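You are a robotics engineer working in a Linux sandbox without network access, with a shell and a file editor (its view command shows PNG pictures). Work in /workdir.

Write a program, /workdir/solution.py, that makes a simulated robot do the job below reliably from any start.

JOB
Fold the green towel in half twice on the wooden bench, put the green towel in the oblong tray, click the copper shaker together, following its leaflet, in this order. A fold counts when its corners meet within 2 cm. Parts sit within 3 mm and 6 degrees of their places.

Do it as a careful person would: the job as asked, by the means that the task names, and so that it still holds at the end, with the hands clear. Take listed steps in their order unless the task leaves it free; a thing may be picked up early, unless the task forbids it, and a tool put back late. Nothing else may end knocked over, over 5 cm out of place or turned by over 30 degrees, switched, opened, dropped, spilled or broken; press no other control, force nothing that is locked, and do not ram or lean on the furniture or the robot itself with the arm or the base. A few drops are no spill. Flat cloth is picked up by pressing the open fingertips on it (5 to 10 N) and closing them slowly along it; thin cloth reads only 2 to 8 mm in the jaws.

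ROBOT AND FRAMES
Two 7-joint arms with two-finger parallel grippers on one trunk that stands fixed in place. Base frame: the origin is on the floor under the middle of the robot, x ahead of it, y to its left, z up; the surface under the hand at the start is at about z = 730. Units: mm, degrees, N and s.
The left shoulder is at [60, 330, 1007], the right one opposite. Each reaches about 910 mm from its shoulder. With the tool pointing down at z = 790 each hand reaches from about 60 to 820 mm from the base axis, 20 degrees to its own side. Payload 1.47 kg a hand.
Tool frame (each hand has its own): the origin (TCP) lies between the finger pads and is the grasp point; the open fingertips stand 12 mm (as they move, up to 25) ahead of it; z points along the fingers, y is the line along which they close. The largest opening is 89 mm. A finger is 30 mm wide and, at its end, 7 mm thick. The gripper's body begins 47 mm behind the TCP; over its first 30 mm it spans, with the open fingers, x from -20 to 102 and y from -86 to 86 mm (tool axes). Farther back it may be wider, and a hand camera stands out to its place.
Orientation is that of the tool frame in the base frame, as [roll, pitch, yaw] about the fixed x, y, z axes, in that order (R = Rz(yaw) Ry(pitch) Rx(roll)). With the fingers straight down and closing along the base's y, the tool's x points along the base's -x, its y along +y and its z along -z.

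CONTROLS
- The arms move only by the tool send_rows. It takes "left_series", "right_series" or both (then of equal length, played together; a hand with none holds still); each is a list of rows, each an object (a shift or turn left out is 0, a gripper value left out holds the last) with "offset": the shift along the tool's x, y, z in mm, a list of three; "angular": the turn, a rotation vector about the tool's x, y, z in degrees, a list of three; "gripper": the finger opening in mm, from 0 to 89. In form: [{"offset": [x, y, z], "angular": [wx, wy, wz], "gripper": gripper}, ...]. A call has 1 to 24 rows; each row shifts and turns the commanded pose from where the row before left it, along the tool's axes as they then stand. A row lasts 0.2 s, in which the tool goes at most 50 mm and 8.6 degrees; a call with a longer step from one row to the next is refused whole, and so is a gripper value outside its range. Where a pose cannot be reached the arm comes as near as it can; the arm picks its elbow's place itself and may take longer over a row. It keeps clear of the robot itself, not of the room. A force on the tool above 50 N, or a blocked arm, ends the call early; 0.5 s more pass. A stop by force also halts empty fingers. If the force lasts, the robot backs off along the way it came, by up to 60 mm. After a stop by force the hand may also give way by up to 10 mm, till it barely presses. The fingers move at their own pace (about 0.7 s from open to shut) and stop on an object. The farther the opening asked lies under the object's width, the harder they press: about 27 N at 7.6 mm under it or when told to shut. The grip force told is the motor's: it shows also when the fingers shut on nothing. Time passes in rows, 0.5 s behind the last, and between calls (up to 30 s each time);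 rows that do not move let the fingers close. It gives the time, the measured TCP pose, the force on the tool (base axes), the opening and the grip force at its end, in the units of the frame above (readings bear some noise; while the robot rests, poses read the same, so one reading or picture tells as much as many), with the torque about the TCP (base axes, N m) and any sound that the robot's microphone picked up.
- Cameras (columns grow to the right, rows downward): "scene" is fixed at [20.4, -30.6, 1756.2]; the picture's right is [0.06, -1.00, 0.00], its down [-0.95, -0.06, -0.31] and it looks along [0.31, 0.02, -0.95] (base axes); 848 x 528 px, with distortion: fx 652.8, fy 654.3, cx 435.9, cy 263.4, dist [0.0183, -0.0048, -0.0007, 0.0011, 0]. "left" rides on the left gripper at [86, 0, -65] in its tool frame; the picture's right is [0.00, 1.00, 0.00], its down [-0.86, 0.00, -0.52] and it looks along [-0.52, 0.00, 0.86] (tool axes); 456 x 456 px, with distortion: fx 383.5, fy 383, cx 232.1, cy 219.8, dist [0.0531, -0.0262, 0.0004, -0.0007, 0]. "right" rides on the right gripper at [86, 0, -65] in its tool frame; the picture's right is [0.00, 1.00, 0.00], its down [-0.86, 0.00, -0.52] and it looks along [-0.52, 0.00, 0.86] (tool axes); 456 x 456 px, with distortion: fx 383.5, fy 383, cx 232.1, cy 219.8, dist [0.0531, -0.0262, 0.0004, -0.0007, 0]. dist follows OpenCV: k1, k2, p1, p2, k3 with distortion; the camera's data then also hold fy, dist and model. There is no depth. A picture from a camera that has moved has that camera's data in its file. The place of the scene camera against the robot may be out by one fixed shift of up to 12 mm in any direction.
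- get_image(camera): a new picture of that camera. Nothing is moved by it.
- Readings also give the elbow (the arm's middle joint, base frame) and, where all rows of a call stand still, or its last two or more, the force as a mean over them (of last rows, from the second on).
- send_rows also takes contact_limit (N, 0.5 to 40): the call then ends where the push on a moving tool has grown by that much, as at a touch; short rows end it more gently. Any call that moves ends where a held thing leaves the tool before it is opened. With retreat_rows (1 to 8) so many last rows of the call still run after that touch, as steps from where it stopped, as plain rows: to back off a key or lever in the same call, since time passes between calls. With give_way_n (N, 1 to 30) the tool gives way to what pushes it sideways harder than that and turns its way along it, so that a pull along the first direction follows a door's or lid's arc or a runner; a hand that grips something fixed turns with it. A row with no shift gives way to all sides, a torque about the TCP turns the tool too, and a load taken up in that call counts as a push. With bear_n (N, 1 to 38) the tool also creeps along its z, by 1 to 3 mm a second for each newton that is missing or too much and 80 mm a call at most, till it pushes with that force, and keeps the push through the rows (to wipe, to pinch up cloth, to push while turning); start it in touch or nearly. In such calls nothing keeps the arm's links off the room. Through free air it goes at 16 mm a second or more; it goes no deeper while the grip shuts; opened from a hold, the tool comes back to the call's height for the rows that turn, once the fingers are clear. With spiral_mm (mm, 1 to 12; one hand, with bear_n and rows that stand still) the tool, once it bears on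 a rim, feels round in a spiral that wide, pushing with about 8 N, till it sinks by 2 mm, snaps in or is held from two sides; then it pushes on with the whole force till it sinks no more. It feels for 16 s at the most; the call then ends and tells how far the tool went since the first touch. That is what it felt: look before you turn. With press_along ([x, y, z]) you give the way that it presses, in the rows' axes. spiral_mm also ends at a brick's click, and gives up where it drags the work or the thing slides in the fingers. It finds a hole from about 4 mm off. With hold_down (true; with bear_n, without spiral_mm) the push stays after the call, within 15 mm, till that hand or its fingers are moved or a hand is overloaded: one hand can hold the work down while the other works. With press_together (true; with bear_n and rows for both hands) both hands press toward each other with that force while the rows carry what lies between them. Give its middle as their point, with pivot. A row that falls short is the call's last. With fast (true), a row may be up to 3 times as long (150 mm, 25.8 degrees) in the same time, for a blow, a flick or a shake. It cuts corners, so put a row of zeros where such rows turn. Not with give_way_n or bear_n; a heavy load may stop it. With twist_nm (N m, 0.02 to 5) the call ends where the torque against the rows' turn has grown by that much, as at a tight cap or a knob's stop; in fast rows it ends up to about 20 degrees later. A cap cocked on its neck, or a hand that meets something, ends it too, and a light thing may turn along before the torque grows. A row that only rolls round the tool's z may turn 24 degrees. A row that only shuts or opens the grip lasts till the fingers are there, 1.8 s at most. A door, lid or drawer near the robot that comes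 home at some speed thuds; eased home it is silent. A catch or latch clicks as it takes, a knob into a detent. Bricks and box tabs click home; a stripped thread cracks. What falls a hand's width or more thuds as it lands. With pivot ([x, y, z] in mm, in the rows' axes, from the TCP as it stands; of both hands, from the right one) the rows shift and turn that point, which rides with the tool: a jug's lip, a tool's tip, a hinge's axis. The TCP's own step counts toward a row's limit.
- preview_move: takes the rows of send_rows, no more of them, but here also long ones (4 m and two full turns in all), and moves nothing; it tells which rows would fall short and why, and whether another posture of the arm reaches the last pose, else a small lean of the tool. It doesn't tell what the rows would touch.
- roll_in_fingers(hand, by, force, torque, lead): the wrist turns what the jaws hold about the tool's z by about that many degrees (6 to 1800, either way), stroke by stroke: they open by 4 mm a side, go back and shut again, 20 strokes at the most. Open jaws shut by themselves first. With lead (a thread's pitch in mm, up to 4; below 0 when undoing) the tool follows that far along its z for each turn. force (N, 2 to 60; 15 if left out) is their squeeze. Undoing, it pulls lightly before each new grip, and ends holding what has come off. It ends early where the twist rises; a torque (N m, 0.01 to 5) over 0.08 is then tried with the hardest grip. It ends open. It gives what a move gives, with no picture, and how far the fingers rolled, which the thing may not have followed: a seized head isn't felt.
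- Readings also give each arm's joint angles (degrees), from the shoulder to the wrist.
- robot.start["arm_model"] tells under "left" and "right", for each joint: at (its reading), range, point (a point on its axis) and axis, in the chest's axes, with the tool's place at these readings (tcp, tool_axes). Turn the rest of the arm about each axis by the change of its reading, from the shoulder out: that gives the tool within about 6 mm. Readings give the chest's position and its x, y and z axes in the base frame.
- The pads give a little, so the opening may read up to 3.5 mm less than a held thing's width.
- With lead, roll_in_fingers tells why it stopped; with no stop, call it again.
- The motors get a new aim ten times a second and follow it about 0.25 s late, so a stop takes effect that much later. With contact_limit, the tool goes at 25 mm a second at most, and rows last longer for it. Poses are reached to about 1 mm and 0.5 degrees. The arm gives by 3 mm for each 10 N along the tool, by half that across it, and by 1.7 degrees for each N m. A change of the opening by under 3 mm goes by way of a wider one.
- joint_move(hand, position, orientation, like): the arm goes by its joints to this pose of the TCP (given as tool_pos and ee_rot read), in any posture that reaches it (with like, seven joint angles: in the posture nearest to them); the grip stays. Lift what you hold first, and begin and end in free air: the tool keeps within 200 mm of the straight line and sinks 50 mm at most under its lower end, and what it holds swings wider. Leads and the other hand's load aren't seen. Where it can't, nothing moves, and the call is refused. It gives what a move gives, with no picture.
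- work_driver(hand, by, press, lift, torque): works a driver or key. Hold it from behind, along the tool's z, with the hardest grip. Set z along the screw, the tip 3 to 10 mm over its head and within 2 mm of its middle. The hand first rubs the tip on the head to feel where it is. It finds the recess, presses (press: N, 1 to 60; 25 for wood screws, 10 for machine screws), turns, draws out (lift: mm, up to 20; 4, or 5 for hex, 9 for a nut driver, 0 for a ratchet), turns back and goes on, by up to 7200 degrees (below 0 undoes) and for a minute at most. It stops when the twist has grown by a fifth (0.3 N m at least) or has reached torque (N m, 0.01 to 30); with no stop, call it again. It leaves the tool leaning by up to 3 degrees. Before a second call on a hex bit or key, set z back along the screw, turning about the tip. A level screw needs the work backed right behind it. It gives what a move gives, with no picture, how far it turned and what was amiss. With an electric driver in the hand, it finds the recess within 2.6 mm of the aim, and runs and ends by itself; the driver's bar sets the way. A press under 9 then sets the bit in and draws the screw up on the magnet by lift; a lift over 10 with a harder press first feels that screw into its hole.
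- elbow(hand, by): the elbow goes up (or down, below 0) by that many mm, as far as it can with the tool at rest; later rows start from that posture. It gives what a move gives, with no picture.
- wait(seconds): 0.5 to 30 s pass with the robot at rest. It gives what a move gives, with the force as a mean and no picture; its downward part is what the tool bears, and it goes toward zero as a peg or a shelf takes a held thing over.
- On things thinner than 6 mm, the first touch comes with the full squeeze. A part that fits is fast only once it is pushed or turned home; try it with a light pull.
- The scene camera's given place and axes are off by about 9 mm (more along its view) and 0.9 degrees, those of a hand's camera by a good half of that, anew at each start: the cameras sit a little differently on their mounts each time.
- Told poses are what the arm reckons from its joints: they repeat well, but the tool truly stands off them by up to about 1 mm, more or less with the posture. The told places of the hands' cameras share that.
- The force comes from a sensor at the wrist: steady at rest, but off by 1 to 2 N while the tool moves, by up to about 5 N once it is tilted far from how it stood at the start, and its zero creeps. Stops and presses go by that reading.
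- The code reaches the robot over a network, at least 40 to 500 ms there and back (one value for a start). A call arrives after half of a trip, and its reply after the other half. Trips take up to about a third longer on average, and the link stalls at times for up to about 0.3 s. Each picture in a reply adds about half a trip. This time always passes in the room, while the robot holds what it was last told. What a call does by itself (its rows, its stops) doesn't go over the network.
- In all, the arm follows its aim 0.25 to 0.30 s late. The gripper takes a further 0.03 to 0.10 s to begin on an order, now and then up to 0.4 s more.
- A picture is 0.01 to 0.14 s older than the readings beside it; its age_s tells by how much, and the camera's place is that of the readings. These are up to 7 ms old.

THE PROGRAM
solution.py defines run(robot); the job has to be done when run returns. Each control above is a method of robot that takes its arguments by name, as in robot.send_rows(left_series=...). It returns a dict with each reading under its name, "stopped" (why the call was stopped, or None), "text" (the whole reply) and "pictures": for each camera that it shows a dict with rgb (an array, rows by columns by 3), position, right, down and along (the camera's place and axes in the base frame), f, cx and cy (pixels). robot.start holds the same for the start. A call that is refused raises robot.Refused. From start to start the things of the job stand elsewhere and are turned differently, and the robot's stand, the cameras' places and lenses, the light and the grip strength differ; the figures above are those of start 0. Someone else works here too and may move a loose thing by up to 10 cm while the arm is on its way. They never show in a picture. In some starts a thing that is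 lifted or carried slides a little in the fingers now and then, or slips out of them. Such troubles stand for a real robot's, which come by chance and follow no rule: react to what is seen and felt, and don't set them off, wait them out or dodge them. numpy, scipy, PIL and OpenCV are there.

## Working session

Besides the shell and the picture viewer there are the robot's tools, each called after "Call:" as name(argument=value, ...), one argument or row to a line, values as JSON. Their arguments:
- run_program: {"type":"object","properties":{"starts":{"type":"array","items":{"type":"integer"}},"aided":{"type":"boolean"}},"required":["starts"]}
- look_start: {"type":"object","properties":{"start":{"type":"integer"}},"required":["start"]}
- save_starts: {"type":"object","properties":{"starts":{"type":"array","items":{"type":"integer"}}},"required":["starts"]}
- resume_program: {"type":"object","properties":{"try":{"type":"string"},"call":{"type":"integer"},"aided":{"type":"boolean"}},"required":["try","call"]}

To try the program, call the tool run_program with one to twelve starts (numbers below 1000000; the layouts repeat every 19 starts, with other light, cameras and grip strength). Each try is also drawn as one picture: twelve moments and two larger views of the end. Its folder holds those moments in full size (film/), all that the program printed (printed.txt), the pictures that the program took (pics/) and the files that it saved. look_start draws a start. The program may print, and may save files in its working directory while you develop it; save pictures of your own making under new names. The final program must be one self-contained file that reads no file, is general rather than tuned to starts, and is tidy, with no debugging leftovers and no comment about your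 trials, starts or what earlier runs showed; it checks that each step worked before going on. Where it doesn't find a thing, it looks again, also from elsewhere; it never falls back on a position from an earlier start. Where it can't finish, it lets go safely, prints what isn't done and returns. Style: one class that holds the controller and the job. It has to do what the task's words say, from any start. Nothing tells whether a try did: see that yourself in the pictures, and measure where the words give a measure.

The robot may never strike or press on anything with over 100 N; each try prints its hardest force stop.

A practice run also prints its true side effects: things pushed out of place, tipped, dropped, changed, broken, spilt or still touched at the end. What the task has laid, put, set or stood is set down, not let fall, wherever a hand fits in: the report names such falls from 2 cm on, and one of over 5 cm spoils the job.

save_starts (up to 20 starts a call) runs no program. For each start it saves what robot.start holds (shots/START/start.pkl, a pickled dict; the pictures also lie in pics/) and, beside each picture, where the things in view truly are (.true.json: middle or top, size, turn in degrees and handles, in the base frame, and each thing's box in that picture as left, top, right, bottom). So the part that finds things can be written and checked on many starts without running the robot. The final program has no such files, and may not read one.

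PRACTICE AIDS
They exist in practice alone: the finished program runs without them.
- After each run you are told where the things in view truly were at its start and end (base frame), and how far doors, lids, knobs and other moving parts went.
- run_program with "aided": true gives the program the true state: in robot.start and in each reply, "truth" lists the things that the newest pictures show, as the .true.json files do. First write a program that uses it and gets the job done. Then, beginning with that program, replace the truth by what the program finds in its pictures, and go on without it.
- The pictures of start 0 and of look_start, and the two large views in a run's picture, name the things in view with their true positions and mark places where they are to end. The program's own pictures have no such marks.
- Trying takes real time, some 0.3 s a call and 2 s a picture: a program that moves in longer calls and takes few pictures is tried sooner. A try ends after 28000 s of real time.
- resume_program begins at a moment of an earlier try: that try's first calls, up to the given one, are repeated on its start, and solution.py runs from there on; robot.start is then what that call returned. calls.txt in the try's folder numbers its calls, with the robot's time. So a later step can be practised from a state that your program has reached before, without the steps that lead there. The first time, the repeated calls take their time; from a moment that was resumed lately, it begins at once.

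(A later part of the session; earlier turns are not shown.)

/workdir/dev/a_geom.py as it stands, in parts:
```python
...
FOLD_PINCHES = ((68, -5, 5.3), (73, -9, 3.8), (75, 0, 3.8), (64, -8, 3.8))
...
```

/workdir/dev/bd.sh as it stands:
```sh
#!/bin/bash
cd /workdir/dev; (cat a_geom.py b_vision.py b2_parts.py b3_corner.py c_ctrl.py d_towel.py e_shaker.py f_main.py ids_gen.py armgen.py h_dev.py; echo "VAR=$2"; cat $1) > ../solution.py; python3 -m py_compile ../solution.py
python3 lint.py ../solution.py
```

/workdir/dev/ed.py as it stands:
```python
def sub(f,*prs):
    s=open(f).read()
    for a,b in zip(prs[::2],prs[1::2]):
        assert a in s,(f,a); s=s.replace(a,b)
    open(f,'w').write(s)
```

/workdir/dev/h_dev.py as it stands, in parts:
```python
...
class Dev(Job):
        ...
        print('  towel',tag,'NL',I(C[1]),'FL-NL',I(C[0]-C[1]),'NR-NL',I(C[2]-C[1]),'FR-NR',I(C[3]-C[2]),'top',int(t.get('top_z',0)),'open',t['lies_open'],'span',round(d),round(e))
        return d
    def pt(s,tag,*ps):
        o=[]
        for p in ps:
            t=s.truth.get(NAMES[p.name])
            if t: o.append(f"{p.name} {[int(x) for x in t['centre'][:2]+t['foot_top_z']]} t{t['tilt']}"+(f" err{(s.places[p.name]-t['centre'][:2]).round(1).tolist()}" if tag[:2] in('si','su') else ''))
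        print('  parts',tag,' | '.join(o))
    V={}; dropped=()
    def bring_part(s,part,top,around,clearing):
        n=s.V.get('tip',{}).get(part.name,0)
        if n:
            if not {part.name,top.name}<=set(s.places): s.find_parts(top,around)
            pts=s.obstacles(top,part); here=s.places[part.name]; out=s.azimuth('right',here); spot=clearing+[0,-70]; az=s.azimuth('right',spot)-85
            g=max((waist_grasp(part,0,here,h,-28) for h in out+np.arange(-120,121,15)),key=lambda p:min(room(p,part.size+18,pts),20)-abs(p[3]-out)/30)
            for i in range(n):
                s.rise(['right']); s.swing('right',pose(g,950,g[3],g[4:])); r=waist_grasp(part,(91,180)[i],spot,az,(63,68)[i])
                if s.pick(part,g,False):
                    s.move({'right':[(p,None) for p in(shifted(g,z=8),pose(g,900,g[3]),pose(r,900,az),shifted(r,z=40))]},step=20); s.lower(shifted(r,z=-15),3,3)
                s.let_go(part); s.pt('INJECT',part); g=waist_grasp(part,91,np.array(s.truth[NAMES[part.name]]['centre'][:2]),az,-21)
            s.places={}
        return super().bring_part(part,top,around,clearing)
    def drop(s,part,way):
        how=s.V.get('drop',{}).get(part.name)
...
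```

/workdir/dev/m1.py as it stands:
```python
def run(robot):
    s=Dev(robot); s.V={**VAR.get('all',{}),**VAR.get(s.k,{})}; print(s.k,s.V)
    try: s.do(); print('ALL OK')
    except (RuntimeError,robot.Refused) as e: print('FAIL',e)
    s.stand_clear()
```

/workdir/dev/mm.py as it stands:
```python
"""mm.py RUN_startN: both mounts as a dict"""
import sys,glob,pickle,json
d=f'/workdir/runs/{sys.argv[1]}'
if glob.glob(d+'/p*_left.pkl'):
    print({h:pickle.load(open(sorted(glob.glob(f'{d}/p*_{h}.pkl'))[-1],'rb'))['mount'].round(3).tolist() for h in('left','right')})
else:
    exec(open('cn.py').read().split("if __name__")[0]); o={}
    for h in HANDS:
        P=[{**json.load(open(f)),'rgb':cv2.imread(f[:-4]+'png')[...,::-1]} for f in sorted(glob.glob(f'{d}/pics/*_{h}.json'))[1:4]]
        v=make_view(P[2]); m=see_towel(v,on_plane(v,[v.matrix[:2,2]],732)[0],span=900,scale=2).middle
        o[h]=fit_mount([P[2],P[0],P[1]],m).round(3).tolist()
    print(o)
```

```bash
cd /workdir/dev; cat a_geom.py; cat d_towel.py
```

```text
"""Fold the towel twice, lay it in the tray and click the shaker together.

Lengths are in mm and angles in degrees, in the robot's base frame. A pose is the vector
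[x, y, z, heading, tilt x, tilt y]: the heading is the way the hand camera stands out, and the
tilt is a rotation vector that leans the fingers away from straight down.
"""
from collections import namedtuple
from types import SimpleNamespace

import cv2
import numpy as np
from scipy.optimize import least_squares
from scipy.spatial import cKDTree
from scipy.spatial.transform import Rotation

HANDS = ("left", "right")
SIDE = {"left": 1, "right": -1}
OTHER = {"left": "right", "right": "left"}
BENCH_Z = 730.0
LAYER = 1.5
CLOTH_Z = BENCH_Z + LAYER
REACH = 718.0
OPEN = 89.0
CLEAR = 185.0
CAMERA_PLACE = np.array([86.0, 0.0, -65.0])
CAMERA_SLANT = 31.2
HAND_BOXES = [[(-22, -86, -120), (22, 86, -42)], [(0, -32, -110), (104, 32, -47)], [(-46, -46, -300), (46, 46, -80)]]
RAISE = 72.0
MOUNT_SPREAD = np.array([5.0, 5.0, 8.0, 0.5, 0.5, 0.5])
FOLD_SLACK = 26.0
ARCH = np.linspace(0.0, 1.0, 16)
# The pinches tried in turn on the end of the once folded towel: depth, lane, tilt, greatest thickness in the jaws.
END_PINCHES = ((41, 66, 0.5, 9.3), (43, 72, 0.5, 9.3), (40, 60, 0.5, 14), (47, 66, 2.0, 14))
# The pinches tried in turn on the long fold of the twice folded towel: depth, lane, least thickness in the jaws.
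FOLD_PINCHES = ((68, -5, 5.3), (73, -9, 3.8), (75, 0, 3.8), (64, -8, 3.8))
TRAY_SIZE = np.array([268.0, 203.0])
TRAY_CORNER = 14.0
TRAY_FLOOR_Z = BENCH_Z + 4.0
TRAY_RIM_Z = BENCH_Z + 20.0

# The shaker's parts in the leaflet's order. rings: radius and height of the circles that make the outline;
# lip: those of its sharpest edge, across which the colour `mix` rises outward; seat: the foot's height in
# the finished shaker; hold: how far above the foot the fingertips end; rests: the tilts at which it can lie
# with another outline than upright; marked: whether its top has dark marks, if only they tell it from its foot.
Part = namedtuple("Part", "name colour size rings lip mix seat hold snaps rests marked", defaults=(False, (), None))
PARTS = (
    Part("boot", "black", 58, rings=[(29, 0), (29, 18)], lip=[(29, 0), (29, 18)], mix=(1, 1, 1),
         seat=0.0, hold=4.0),
    Part("tin", "copper", 58, rings=[(22.5, 0), (29, 88)], lip=[(27.5, 88)], mix=(1, 0, 0),
         seat=4.0, hold=60.0, rests=(86, 180)),
    Part("strainer", "pale", 58, rings=[(25, 0), (29, 13.5)], lip=[(29, 13)], mix=(1, 0, -1),
         seat=80.0, hold=7.0, marked=True),
    Part("dome", "copper", 63, rings=[(31.5, 0), (31, 12), (25, 25), (14, 43)], lip=[(11.5, 43)], mix=(1, 0, -1),
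         seat=81.5, hold=2.5, snaps=True, rests=(118, 180)),
    Part("cap", "copper", 34, rings=[(17, 0), (16.5, 19)], lip=[(17, 0), (16.5, 18)], mix=(0, 1, 1),
         seat=113.0, hold=5.0, snaps=True, rests=(91,), marked=False),
)


# ---------------------------------------------------------------- geometry

def wrap(angle, period=360.0):
    return (angle + period / 2) % period - period / 2


def bearing(v):
    return float(np.degrees(np.arctan2(v[1], v[0])))


def direction(angle):
    return np.array([np.cos(np.radians(angle)), np.sin(np.radians(angle))])


def across(v):
    return np.array([-v[1], v[0]])


def unit(v):
    return np.asarray(v, float) / np.linalg.norm(v)


def distance(a, b):
    return float(np.hypot(a[0] - b[0], a[1] - b[1]))


def pose(xy, z, heading, tilt=(0.0, 0.0)):
    return np.array([xy[0], xy[1], z, heading, tilt[0], tilt[1]], float)


def shifted(p, xy=(0.0, 0.0), z=0.0):
    return p + np.array([xy[0], xy[1], z, 0.0, 0.0, 0.0])


def lean(toward, angle):
    """The tilt that points the fingers by `angle` toward the bearing `toward`."""
    return -across(direction(toward)) * angle


def axes(p):
    upright = Rotation.from_euler("xz", [180.0, p[3]], degrees=True)
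    return (Rotation.from_rotvec([p[4], p[5], 0.0], degrees=True) * upright).as_matrix()


def tips(opening):
    """How far the fingertips stand ahead of the TCP; they swing forward as the jaws shut."""
    return float(np.sqrt(55.0 ** 2 - (opening / 2 - 9.5) ** 2) - 30.0)


def view_pose(target, height, heading, slant=0.0):
    """The pose from which the hand camera, `height` above the bench, looks at `target`."""
    p = pose((0, 0), 0, heading, lean(heading, CAMERA_SLANT - slant))
    camera = np.append(target[:2] + direction(heading) * height * np.tan(np.radians(slant)), BENCH_Z + height)
    p[:3] = camera - axes(p) @ CAMERA_PLACE
    return p


def circle(count):
    return direction(np.arange(count) * 360.0 / count).T


def room(p, opening, points):
    """The least distance of these points from the hand at this pose; below 0 inside it."""
    boxes = np.array([[(-15, -opening / 2 - 14, -40), (15, opening / 2 + 14, tips(opening))]] + HAND_BOXES)
    local = ((points - p[:3]) @ axes(p))[:, None]
    return float(np.maximum(boxes[:, 0] - local, local - boxes[:, 1]).max(-1).min(initial=1000.0))

    # ------------------------------------------------------------ finding the towel and the tray

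    def find_towel(self):
        """The towel's rough middle, from the scene camera or else from a hand's."""
        towel = see_towel(self.look("scene"), (550, 0), span=1400, scale=3.0)
        for hand in HANDS:
            if towel is None:
                spot = self.shoulder[hand] + [450.0, -SIDE[hand] * 130.0]
                towel = see_towel(make_view(self.view_from_above(hand, spot, 490)), spot, span=900, scale=2.0)
                self.park(hand)
        if towel is None:
            raise RuntimeError("the towel is not seen")
        return towel.middle

    def calibrate(self, hand, middle):
        """Find how the hand camera sits on its mount, from three views of the flat towel."""
        out = self.azimuth(hand, middle)
        for turn in (110, 90, 125):
            pictures = [self.view_from_above(hand, middle, 360, out + way * turn, 20.0) for way in (-1, 1)]
            mount = fit_mount([self.view_from_above(hand, middle - [60.0, 0.0], 490, 0.0, 5.0)] + pictures, middle)
            if mount is not None:
                self.mount[hand] = mount
                return
        raise RuntimeError(f"the {hand} camera's views of the towel do not agree")

    def survey_towel(self, hand, middle, layers):
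        """Measure the whole towel from above, aiming so far short of it that the fingers hide no corner."""
        height, short = {1: (490.0, 83.0), 2: (490.0, 40.0), 4: (340.0, 27.0)}[layers]
        for _ in range(4):
            view = make_view(self.view_from_above(hand, middle - [short, 0.0], height), self.mount[hand])
            towel = see_towel(view, middle, BENCH_Z + layers * LAYER)
            if towel and towel.whole and towel.middle[0] > middle[0] - 15 * layers:
                return towel
            middle, height = towel.middle if towel else self.find_towel(), min(height + 80, 520.0)
        raise RuntimeError("the towel is not seen whole")

    def find_tray(self, around):
        for shift in ((-30, 0), (60, 120), (60, -120), (-100, 250)):
            spot = np.asarray(around) + shift
            self.tray = see_tray(make_view(self.view_from_above("left", spot, 450), self.mount["left"]), spot)
            if self.tray:
                self.note_tray(self.tray)
                return self.tray
        raise RuntimeError("the tray is not seen")

    def sight_corner(self, camera, guess, way):
        """The towel's corner that points along `way`, as that camera now sees it close to `guess`."""
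        towel = see_towel(self.look(camera), guess, span=200)
        close = towel.outline[np.linalg.norm((towel.outline - guess) * [1, 3], axis=1) < 50] if towel else []
        return close[np.argmax(close @ way)] if len(close) else guess

    def stayed_behind(self, spot):
        """Whether the scene camera still sees cloth at this spot. From low on the left the lifted end hides it."""
        view = self.look("scene")
        hidden = view.position[1] - spot[1] > 0.7 * (view.position[2] - BENCH_Z)
        towel = None if hidden else see_towel(view, spot, span=200)
        DBG("rest", 999 if towel is None else np.linalg.norm(towel.outline - spot, axis=1).min())
        return towel is not None and np.linalg.norm(towel.outline - spot, axis=1).min() < 25

    # ------------------------------------------------------------ handling cloth

    def touch(self, poses, opening, force, floor=BENCH_Z):
        """Lower the fingertips onto the cloth at these poses and bear on it."""
        low = floor + tips(opening) + 9
        ready = self.move({hand: [(pose(p, low + above, p[3], p[4:]), opening) for above in (50, 12, 0)]
                           for hand, p in poses.items()}, step=35)
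        return ready and self.move({hand: [(self.where(hand), opening)] * 9 for hand in poses}, bear_n=force)

    def pinch(self, edges, depth, force, tilt, floor=BENCH_Z):
        """Gather `depth` of cloth from an edge into the jaws: one finger pins it, the other sweeps it in.

        `edges` gives for each hand the point on the edge, the way out from the towel and the heading.
        """
        opening = depth + 6.0
        back = depth - opening / 2 - tips(opening) * np.sin(np.radians(tilt))
        poses = {hand: pose(point - outward * back, 0, heading, lean(bearing(-outward), tilt))
                 for hand, (point, outward, heading) in edges.items()}
        if not self.touch(poses, opening, force, floor):
            return False
        widths = np.append(np.linspace(opening, 0, int(opening / 5) + 3)[1:], [0, 0])
        self.move({hand: [(shifted(self.where(hand), edges[hand][1] * (w - opening) / 2,
                                   0.8 * (tips(max(w, 19)) - tips(opening))), w)
                          for w in widths] for hand in edges}, bear_n=force)
        self.note(f"pinched w{[self.width(hand) for hand in edges]}")
        return all(self.width(hand) > 1.0 for hand in edges)

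    def peel(self, starts, ends, height, low, parts):
        """Peel the held edge back and carry it along these parts of an arch that ends `low` above the bench."""
        return self.move({hand: [(pose(start[:2] + (ends[hand] - start[:2]) * part,
                                       BENCH_Z + 6 + tips(0) + height * np.sin(np.pi * part) + (low - 6) * part,
                                       start[3]), 0.0) for part in parts] for hand, start in starts.items()}, step=25)

    def lay(self, ends, onward, low):
        """Lower the held edge to `low` at `ends` and let go, the trailing finger standing still."""
        down = {hand: pose(end, low + tips(0), self.where(hand)[3]) for hand, end in ends.items()}
        self.move({hand: [(p, 0.0)] for hand, p in down.items()}, step=8)
        self.note("down")
        self.move({hand: [(shifted(p, onward * opening / 2, up), opening)
                          for opening, up in ((11, 0), (22, 0), (33, 0), (44, 0), (44, 15), (44, 60))]
                   for hand, p in down.items()}, step=15)
        self.note("opened")

    def spread(self, strokes, length, floor=BENCH_Z):
        """Smooth `length` of cloth out: one finger pins it, the other strokes lightly away from that one.

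        `strokes` gives for each hand the stroke's end, its way and the heading.
        """
        tilt, force = 3.0, 6.0
        poses = {hand: pose(end - onward * length, 0, heading, lean(bearing(onward), tilt))
                 for hand, (end, onward, heading) in strokes.items()}
        if self.touch(poses, 4.0, force, floor):
            widths = np.append(np.linspace(4, length, int(length / 5))[1:], [length] * 2)
            self.move({hand: [(shifted(self.where(hand), strokes[hand][1] * (w - 4) / 2,
                                       tips(w) - tips(4) + np.radians(tilt) * (w - 4) / 2), w)
                              for w in widths] for hand in strokes}, bear_n=force)
        self.rise(strokes, 80)

    def slide(self, ways, turn=0.0, opening=70.0, force=5.0, floor=BENCH_Z):
        """Press the open fingers on the towel, slide it and then turn it; `ways` gives each hand's start and shift."""
        starts = {hand: start for hand, (start, _) in ways.items()}
        self.rise(starts, 140)
        if (all([self.swing(hand, pose(p, BENCH_Z + 180, p[3])) for hand, p in starts.items()])
                and self.touch(starts, opening, force, floor + 5)):
            for turned in sorted({0.0, turn}, key=abs):
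                self.move({hand: [(pose(p[:2] + shift, self.where(hand)[2], p[3] + turned), None)]
                           for hand, (p, shift) in ways.items()}, step=10, turn=7.6, bear_n=force)
        self.rise(starts)
        self.note(f"slid {[np.round(w[1]).tolist() for w in ways.values()]}".replace("[","(").replace("]",")"))

    def shift_corners(self, towel, end, left, right):
        """Bear on the wide towel close to its far (end 1) or near (-1) corners and shift these as given."""
        self.slide({hand: (pose(corner(towel, end, side) - 70 * (end * towel.ahead + side * towel.left), 0,
                                bearing(-side * towel.left)), shift)
                    for hand, side, shift in (("right", -1, right), ("left", 1, left))})

    # ------------------------------------------------------------ the towel's steps

    def draw_near(self, towel, bench_edge):
        """Slide the flat towel, if need be, so that its far edge is in reach and it is clear of leaflet and tray."""
        too_far = max(distance(corner(towel, 1, side) - 55 * side * towel.left, self.shoulder[hand]) - REACH
                      for hand, side in SIDE.items())
        too_close = 50 - cKDTree(towel.outline).query(self.leaflet)[0].min(initial=1000.0)
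        pull = max(min(max(too_far, too_close), towel.outline[:, 0].min() - bench_edge - 15), 0.0)
        gap = off_tray(self.tray, towel.outline).min()
        shift = -pull * towel.ahead - (17 - gap if gap < 8 else 0.0) * self.tray.left
        DBG("pull", too_far, too_close, gap, shift)
        if np.linalg.norm(shift) < 9:
            return towel
        self.shift_corners(towel, -1, shift, shift)
        self.park("left")
        return self.survey_towel("right", towel.middle + shift, 1)

    def pull_tray_off(self, towel, caught):
        """Hold the towel down close to where it is caught, pull the tray off it by the rim and set the tray back."""
        tray, heading = self.tray, bearing(self.tray.ahead)
        spots = [caught - inset * tray.left for inset in range(60, 380, 10)]
        spot = next((spot for spot in spots if distance(spot, self.shoulder["right"]) < REACH - 35), spots[-1])
        along = np.clip((caught - tray.middle) @ tray.ahead, -98.0, 98.0)
        rim = pose(tray.middle + along * tray.ahead + (TRAY_SIZE[1] / 2 - 2) * tray.left,
                   TRAY_FLOOR_Z + 4 + tips(19), heading)
        self.swing("right", pose(spot, BENCH_Z + 180, heading))
        self.swing("left", shifted(rim, z=150))
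        if (self.move({"left": [(shifted(rim, z=up), 44.0) for up in (60, 20, 0)] + [(rim, 0.0)] * 3}, step=25)
                and self.touch({"right": pose(spot, 0, heading)}, 0.0, 10.0)):
            self.move({"right": [(self.where("right"), None)] * 8}, bear_n=36, hold_down=True)
            hardest = 0.0
            for gone in range(8, 73, 4):
                moved = self.move({"left": [(shifted(rim, gone * tray.left), 0.0)]})
                pull = -tray.left @ self.state["left_force"][:2]
                hardest = max(hardest, pull)
                self.note(f"tug {gone} {pull:.1f} {self.state['right_force']}")
                if not moved or pull < hardest / 4 - 2 or pull > 40:
                    break
            self.move({"left": [(shifted(rim, min(gone, 22) * tray.left), 0.0)]}, step=8)
        self.grip(["left"], 44.0)
        self.rise(HANDS)

    def free_towel(self, towel):
        """Make sure that the towel's edge has not stayed caught at the tray; gives the towel as it then lies."""
        for _ in range(3):
            gaps = off_tray(self.tray, towel.outline)
            DBG("free", gaps.min())
            if gaps.min() > 6:
                return towel
            self.pull_tray_off(towel, towel.outline[np.argmin(gaps)])
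            self.note("freed")
            self.park("right")
            self.find_tray(self.tray.middle)
            self.park("left")
            towel = self.survey_towel("right", towel.middle, 1)
        raise RuntimeError("the towel does not come free of the tray")

    def flatten(self, towel):
        """Draw the far corners apart if the edge between them lies in wrinkles; gives the towel as it then lies."""
        for _ in range(2):
            slack = towel.sides[2] - distance(corner(towel, 1, 1), corner(towel, 1, -1))
            DBG("slack", slack)
            if slack > 10:
                self.shift_corners(towel, 1, np.zeros(2), -slack * towel.left)
                self.park("left")
                towel = self.survey_towel("right", towel.middle, 1)
        return towel

    def first_fold(self, towel, creased):
        """Bring the far edge onto the near one with both hands; gives the folded towel.

        A creased towel is held closer to its corners, which would else follow the crease.
        """
        depth, usual = 38.0, 28 if creased else 55
        for inset, thinnest, thickest in ((usual, 2.0, 6.0), (usual - 7, 2.0, 6.0), (usual + 7, 1.0, 9.0)):
            edges = {hand: (edge_point(towel, corner(towel, 1, side) - side * inset * towel.left, towel.ahead),
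                            towel.ahead, bearing(-side * towel.left)) for hand, side in (("right", -1), ("left", 1))}
            for hand, (point, _, heading) in edges.items():
                self.swing(hand, pose(point - 70 * towel.ahead, BENCH_Z + 250, heading))
            if self.pinch(edges, depth, 7.0, 0.0) and all(thinnest < self.width(hand) < thickest for hand in HANDS):
                break
            self.lay({hand: self.where(hand) for hand in HANDS}, towel.ahead, BENCH_Z + 8)
            self.rise(HANDS)
            self.park("left")
            towel = self.survey_towel("right", towel.middle, 1)
        else:
            raise RuntimeError("the towel's far edge does not come into the jaws")

        # The upper layer is laid a little long on the left: drooping over the lower one, it keeps that from creeping.
        near = {hand: corner(towel, -1, side) for hand, side in SIDE.items()}
        holds = {hand: (3 - side * inset) * towel.left
                 + ((corner(towel, 1, side) - edges[hand][0]) @ towel.ahead + depth - 3.5 - 3 * side) * towel.ahead
                 for hand, side in SIDE.items()}
        self.peel({hand: self.where(hand) for hand in HANDS},
                  {hand: near[hand] + holds[hand] + 10 * towel.ahead for hand in HANDS}, 60, 50, ARCH)
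        self.note("over")
        near = {hand: self.sight_corner(hand, near[hand], side * towel.left - towel.ahead)
                for hand, side in SIDE.items()}
        self.lay({hand: near[hand] + holds[hand] for hand in HANDS}, -towel.ahead, BENCH_Z + 16)
        self.spread({hand: (near[hand] - 40 * side * towel.left + 2 * towel.ahead, -towel.ahead, edges[hand][2])
                     for hand, side in SIDE.items()}, 80)
        self.note("FOLD1")
        self.rise(HANDS)
        self.park("right")
        strip = self.survey_towel("left", towel.middle - towel.sides[0] / 4 * towel.ahead, 2)
        DBG("sides", towel.sides, strip.sides)
        if np.abs(strip.sides * [2, 2, 1] - towel.sides).max() > FOLD_SLACK:
            raise RuntimeError("the corners of the first fold do not meet")
        return strip

    def make_room(self, towel, bench_edge):
        """Slide the once folded towel, if need be, so that it is on the bench with room for a hand at both ends."""
        hold = pose(corner(towel, -1, -1) + 66 * towel.ahead + 17 * towel.left, BENCH_Z + tips(46),
                    bearing(towel.ahead))
        points, outline = self.obstacles(PARTS[0]), cKDTree(towel.outline)

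        def merit(shift):
            gaps = [10, room(shifted(hold, shift), 48, points)]
            gaps += [outline.query(self.places[part.name] - shift)[0] - part.size / 2 + 4
                     for part in PARTS if part.name in self.places]
            from_tray = off_tray(self.tray, towel.outline + shift).min()
            from_edge = towel.outline[:, 0].min() + shift[0] - bench_edge
            return 3 * min(gaps) + min(4 * from_tray, from_tray, 16) + min(from_edge, 3) - np.linalg.norm(shift) / 5

        best = max((np.array([x, y], float) for x in range(0, 91, 10) for y in range(-30, 51, 5)), key=merit)
        DBG("room", best, merit(best), merit(np.zeros(2)))
        if merit(best) < merit(np.zeros(2)) + 4:
            return towel
        self.park("left")
        self.shift_corners(towel, -1, best, best)
        self.park("right")
        return self.survey_towel("left", towel.middle + best, 2)

    def second_fold(self, towel):
        """Bring the right end onto the left one; gives the folded towel."""
        hand = min(HANDS, key=lambda h: distance(corner(towel, -1, -SIDE[h]), self.shoulder[h]))
        if hand == "right":
            self.park("left")
            towel = self.survey_towel(hand, towel.middle, 2)
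        sides = towel.sides
        for retries, (depth, lane, tilt, thickest) in enumerate(END_PINCHES):
            right, heading = -towel.left, bearing(towel.ahead)
            near, free = corner(towel, -1, 1), corner(towel, -1, -1)
            point = edge_point(towel, free + lane * towel.ahead, right)
            self.swing(hand, pose(point - 20 * right, BENCH_Z + 200, heading))
            held = self.pinch({hand: (point, right, heading)}, depth, 8.0, tilt) and 2.8 < self.width(hand) < thickest
            # A thick pleat unrolls short and a creased one long; the drag into the tray will draw the upper half ahead.
            from_fold = distance(self.where(hand), edge_point(towel, self.where(hand)[:2], towel.ahead))
            end = (edge_point(towel, near + 22 * towel.ahead, towel.left)
                   + (depth + 1 - self.width(hand) + 3 * min(retries, 1)) * right)
            end = edge_point(towel, end, towel.ahead) - (from_fold + 4) * towel.ahead
            arch = ({hand: self.where(hand)}, {hand: end + 20 * right}, 95, 40)
            if held:
                tip = self.sight_corner("scene", free, right - towel.ahead)
                self.peel(*arch, ARCH[:4])
                self.note("lifted")
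                if not self.stayed_behind(tip):
                    break
            self.lay(arch[0], right, BENCH_Z + 10)
            towel = self.survey_towel(hand, towel.middle, 2)
        else:
            raise RuntimeError("the two layers of the towel's end do not come into the jaws")

        self.peel(*arch, ARCH[4:])
        self.lay({hand: end}, towel.left, BENCH_Z + 16)
        for along in (lane, 25, 125):
            self.spread({hand: (near + along * towel.ahead + 6 * right, towel.left, heading)}, 84, BENCH_Z + 5)
        self.note("FOLD2")
        self.park("right")
        folded = self.survey_towel("left", towel.middle + sides[2] / 4 * towel.left, 4)
        DBG("sides", sides * [1, 1, 0.5], folded.sides)
        if np.abs(folded.sides * [1, 1, 2] - sides).max() > FOLD_SLACK:
            raise RuntimeError("the corners of the second fold do not meet")
        return folded

    def turn_to_tray(self, towel):
        """Slide the folded towel beside the tray and turn its long fold toward it; gives the towel."""
        tray = self.find_tray(self.tray.middle)
        place = tray.middle - 290 * tray.left
        turn = 90 + bearing(tray.ahead) - bearing(towel.ahead)
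        out = self.azimuth("left", (place + towel.middle) / 2)
        self.slide({"left": (pose(towel.middle, 0, out - turn / 2), place - towel.middle)}, turn)
        towel = self.survey_towel("left", place, 4)
        if towel.sides[0] < towel.sides[2]:
            raise RuntimeError("the towel has not turned to fit the tray")
        return towel

    def lay_in_tray(self, towel):
        """Draw the towel in over the rim by a deep pinch of its long fold, and pat that down; gives the towel."""
        for depth, lane, thinnest in FOLD_PINCHES:
            tray, point = self.tray, edge_point(towel, towel.middle + lane * towel.ahead, towel.left)
            width = (point - edge_point(towel, point, -towel.left)) @ towel.left
            floor = TRAY_FLOOR_Z if off_tray(tray, point) < 0 else BENCH_Z
            self.swing("left", pose(point - 40 * towel.left, BENCH_Z + 170, bearing(towel.ahead)))
            held = self.pinch({"left": (point, towel.left, bearing(towel.ahead))}, depth, 10.0, 2.0, floor)
            lifted = pose(self.where("left"), BENCH_Z + 54 + tips(0), bearing(tray.ahead) + 3)
            held = held and self.move({"left": [(lifted, 0.0)]}, step=10)
            self.note(f"lifted w{self.width('left')}")
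            if held and self.width("left") > thinnest:
                end = tray.middle + lane * tray.ahead + (width / 2 - depth + 18) * tray.left
                self.move({"left": [(pose(end - 30 * tray.left, lifted[2], lifted[3]), 0.0)]}, step=10)
                self.lay({"left": end}, tray.left, TRAY_FLOOR_Z + 17)
                self.note("TRAY")
                hump = pose(end + (depth - 42) * tray.left, 0, bearing(tray.left))
                self.slide({"left": (hump, np.zeros(2))}, opening=35.0, force=6.0, floor=TRAY_FLOOR_Z + 3)
                self.note("EVENpat")
            else:
                end = lifted[:2] + 10 * tray.left
                self.lay({"left": end}, tray.left, floor + 17)
                self.note("TRAY")
            towel = self.survey_towel("left", end - 30 * tray.left, 4)
            tray = self.find_tray(tray.middle)
            DBG("inside", off_tray(tray, towel.outline).max(), towel.sides)
            if off_tray(tray, towel.outline).max() < 12:
                return towel
        raise RuntimeError("the towel does not lie inside the tray")

    def even_up(self, towel, flat):
        """Stroke the upper layers back over the lowest one, if the rim has held that back, till the corners meet."""
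        for allowed in (18.0, 19.0, 20.0, np.inf):
            top, way = see_top_corner(towel, flat, TRAY_FLOOR_Z + 5 * LAYER)
            DBG("short", way)
            if np.linalg.norm(way) < allowed or -way @ towel.left < 9:
                break
            start = pose(top + 45 * towel.ahead + 30 * towel.left, 0, bearing(towel.left))
            shift = (way @ towel.left - 1) * towel.left
            self.slide({"left": (start, shift)}, opening=10.0, force=10.0, floor=TRAY_FLOOR_Z)
            self.note("EVEN")
            towel = self.survey_towel("left", towel.middle, 4)
        if np.linalg.norm(way) > FOLD_SLACK:
            raise RuntimeError("the towel's corners no longer meet")
```

```bash
cd /workdir/dev; cat lg.py; cat ev.py; cat mkfinal.py
```

```text
"""lg.py RUN..: NL relative to the hand when lifted and when down"""
import sys,glob,re,numpy as np
for r in sys.argv[1:]:
  for d in sorted(glob.glob(f'/workdir/runs/{r}_*')):
    hand=None; o=[]
    for l in open(d+'/log.txt'):
        m=re.search(r' l (\[.*?\])',l)
        if l[0]=='#' and m: hand=np.array(eval(m.group(1))); tag=l
        if l.startswith('  towel') and hand is not None and 'lay_in_tray' in tag and re.search('pinched|lifted|down',l):
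            NL,FL,NR=[np.array(eval(x)) for x in re.findall(r'NL (\[.*?\])',l)]
            o.append(f"{l.split()[1][:4]}{l.split()[2] if 'lift' in l else ''} {(NL-hand)[:2].round().astype(int).tolist()} {FL[1]},{NR[1]}")
    print(d[-8:],' | '.join(o[-3:]))
"""ev.py RUN..: spans at fold 1, fold 2, tray, after each nudge; widths; result"""
import re,sys,glob,numpy as np
for r in sys.argv[1:]:
  for d in sorted(glob.glob(f'/workdir/runs/{r}_*')):
    o=''
    for l in open(d+'/log.txt'):
        if 'dbg short' in l: o+=' v'+str([int(float(x)) for x in re.findall(r'-?[\d.]+',l)]).replace(' ','')
        if l.startswith(('FAIL','ALL OK')): o+=' '+l.strip()
        if not l.startswith('  towel'): continue
        t=l.split()[1]; v=[np.array(eval(x)) for x in re.findall(r'(?:NL|NR) (\[[^\]]*\])',l)]
        if t.startswith('pinched'): o+=' p'+re.search(r'w\[([^\]]*)',l)[1].replace(' ','')
        if t.startswith('freed'): o+=' freed'
        if t.startswith('FOLD1'): o+=f' F1:{max(np.linalg.norm(v[1]),np.linalg.norm(v[3])):.0f}'
        if t[:4] in('TRAY','EVEN') or t.startswith('FOLD2'): o+=f' {t[0]}:{l.split()[-2]}'+str(v[2][:2].tolist()).replace(' ','')
    print(d.split('start')[-1],o)
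import re
s=''.join(open(f).read() for f in 'a_geom.py b_vision.py b3_corner.py b2_parts.py c_ctrl.py d_towel.py e_shaker.py f_main.py g_run.py'.split())
s=s.replace(' + self.bias(part)','').replace('if self.V.get("shaker", 1): ','')
s=''.join(l for l in s.splitlines(True) if not re.match(r'\s*(DBG\(|self\.note\(|self\.note_tray\(|self\.pt\(|way = self\.drop\()',l))
s=re.sub(r'\n{4,}','\n\n\n',s)
s=re.sub(r'\n+(# -{20}|class Job)',r'\n\n\n\1',s); s=re.sub(r'\n{3,}(    )',r'\n\n\1',s)
assert not re.search(r'DBG|self\.V\b|note|self\.pt|truth|bias',s)
open('/workdir/solution.py','w').write(s); compile(s,'s','exec')
for i,l in enumerate(s.split('\n'),1):
    if len(l)>120 or l!=l.rstrip(): print('LONG',i,len(l),l.strip()[:70])
print(s.count('\n'),'lines')
```

```bash
cd /workdir/dev; cat f_main.py g_run.py; cat g29.py; cat r5.sh; ls ../runs | tail -30
```

```text
    # ------------------------------------------------------------ the job

    def do(self):
        self.rise(HANDS, 330)
        self.park("right")
        self.park("left")
        middle = self.find_towel()
        self.calibrate("left", middle)
        self.find_tray(middle + [0.0, 330.0])
        self.park("left")
        self.calibrate("right", middle)
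        beside = middle - [0.0, 345.0]
        self.find_parts(PARTS[0], beside)
        towel = self.survey_towel("right", middle, 1)
        bench_edge = see_bench_edge(towel)
        towel = self.draw_near(towel, bench_edge)
        freed = self.free_towel(towel)
        flat = self.flatten(freed)
        strip = self.first_fold(flat, creased=freed is not towel)
        towel = self.second_fold(self.make_room(strip, bench_edge))
        self.left_to_do.pop(0)
        self.even_up(self.lay_in_tray(self.turn_to_tray(towel)), flat)
        self.left_to_do.pop(0)
        if self.V.get("shaker", 1): self.build_shaker(beside, middle)
        self.left_to_do.pop(0)

    def stand_clear(self):
        """Let go of whatever is held, close above where it rests, and take both hands away."""
        for hand in HANDS:
            if self.state[hand + "_grasp_force"] > 2:
                here = self.where(hand)
                self.move({hand: [(pose(here, BENCH_Z + 8 + tips(self.width(hand)), here[3]), None)]},
                          step=5, contact_limit=4.0)
                self.grip([hand], min(self.width(hand) + 18, OPEN))
        for hand in HANDS:
            self.park(hand)


def run(robot):
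    job = Job(robot)
    try:
        job.do()
    except (RuntimeError, robot.Refused) as trouble:
        print(f"Stopped, as {trouble}. Not done: {', '.join(job.left_to_do)}.")
    job.stand_clear()
def run(robot):
    s=Dev(robot); V=s.V=VAR; s.mount.update({h:np.array(m) for h,m in V['M'].items()}); s.look('left')
    mid=np.array(s.truth['green towel']['centre'][:2]); t=s.survey_towel('left',mid,4); s.note('before')
    D,F,gap,t0=V['D'],V['F'],V['gap'],V['t0']; out=t.left; hd=bearing(t.ahead); point=edge_point(t,t.middle+V.get('lane',-5)*t.ahead,out)
    s.swing('left',pose(point-40*out,BENCH_Z+170,hd)); W=D+6.0
    tilt=lambda w: max(t0,np.degrees(gap/(max(w,11)+7)))
    def at(w): return pose(point-out*(D-w/2-tips(w)*np.sin(np.radians(tilt(w)))),0,hd,lean(bearing(-out),tilt(w)))
    s.touch({'left':at(W)},W,F); here=s.where('left'); s.note('touch')
    ws=np.append(np.linspace(W,0,int(W/5)+3)[1:],[0,0])
    s.move({'left':[(shifted(here+at(w)-at(W),z=0.8*(tips(max(w,19))-tips(W))),w) for w in ws]},bear_n=F); s.note(f"pinched w{s.width('left')} z{s.where('left')[2]}")
    p=s.where('left')
    for h in (54,80):
        s.move({'left':[(pose(p,BENCH_Z+h+tips(0),hd+3),0.0)]},step=10); s.note(f"h{h} w{s.width('left')}")
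        if h==54:
            s.look('left'); s.grip(['right'],OPEN); q=view_pose(p[:2]+(-60,15),125,180,63); s.swing('right',shifted(q,z=70)); s.move({'right':[(q,None)]}); s.look('right')
#!/bin/bash
# r5.sh TRY "k=v": notes of the last run, then build g29 (pinch test, resume before the transfer)
cd /workdir/dev; r=$(ls ../runs | tail -1); grep "  towel\|FAIL" ../runs/$r/log.txt | cut -c9-135 | sed 's/FR-NR.*//' | tail -10
[ -z "$1" ] && exit
./bd.sh g29.py "dict(M=$(python3 mm.py $1),$2)"
110_start129
110_start130
110_start131
110_start132
110_start133
110_start134
110_start135
110_start136
111_start104
112_start104
113_start137
113_start138
113_start139
113_start140
113_start141
113_start142
113_start143
113_start144
113_start145
113_start146
113_start147
113_start148
114_start142
115_start142
116_start142
117_start142
118_start142
119_start104
120_start104
121_start104
```

```bash
cd /workdir/dev; python3 - <<'E'
from ed import sub
sub('h_dev.py',"    V={}; dropped=()\n","""    V={}; dropped=()
    def pinch(s,edges,depth,force,*a):
        return super().pinch(edges,depth,s.V.get('F',force) if depth>60 else force,*a)
    def lay_in_tray(s,towel):
        global FOLD_PINCHES
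        if 'D' in s.V: FOLD_PINCHES=((s.V['D'],-5,s.V.get('thin',5.3)),)+FOLD_PINCHES[1:]
        return super().lay_in_tray(towel)
""")
E
./bd.sh m1.py "{'all':dict(shaker=0,D=76,F=13)}"; python3 mock.py 13 035 | tail -3
```

```text
mock calls 155
```

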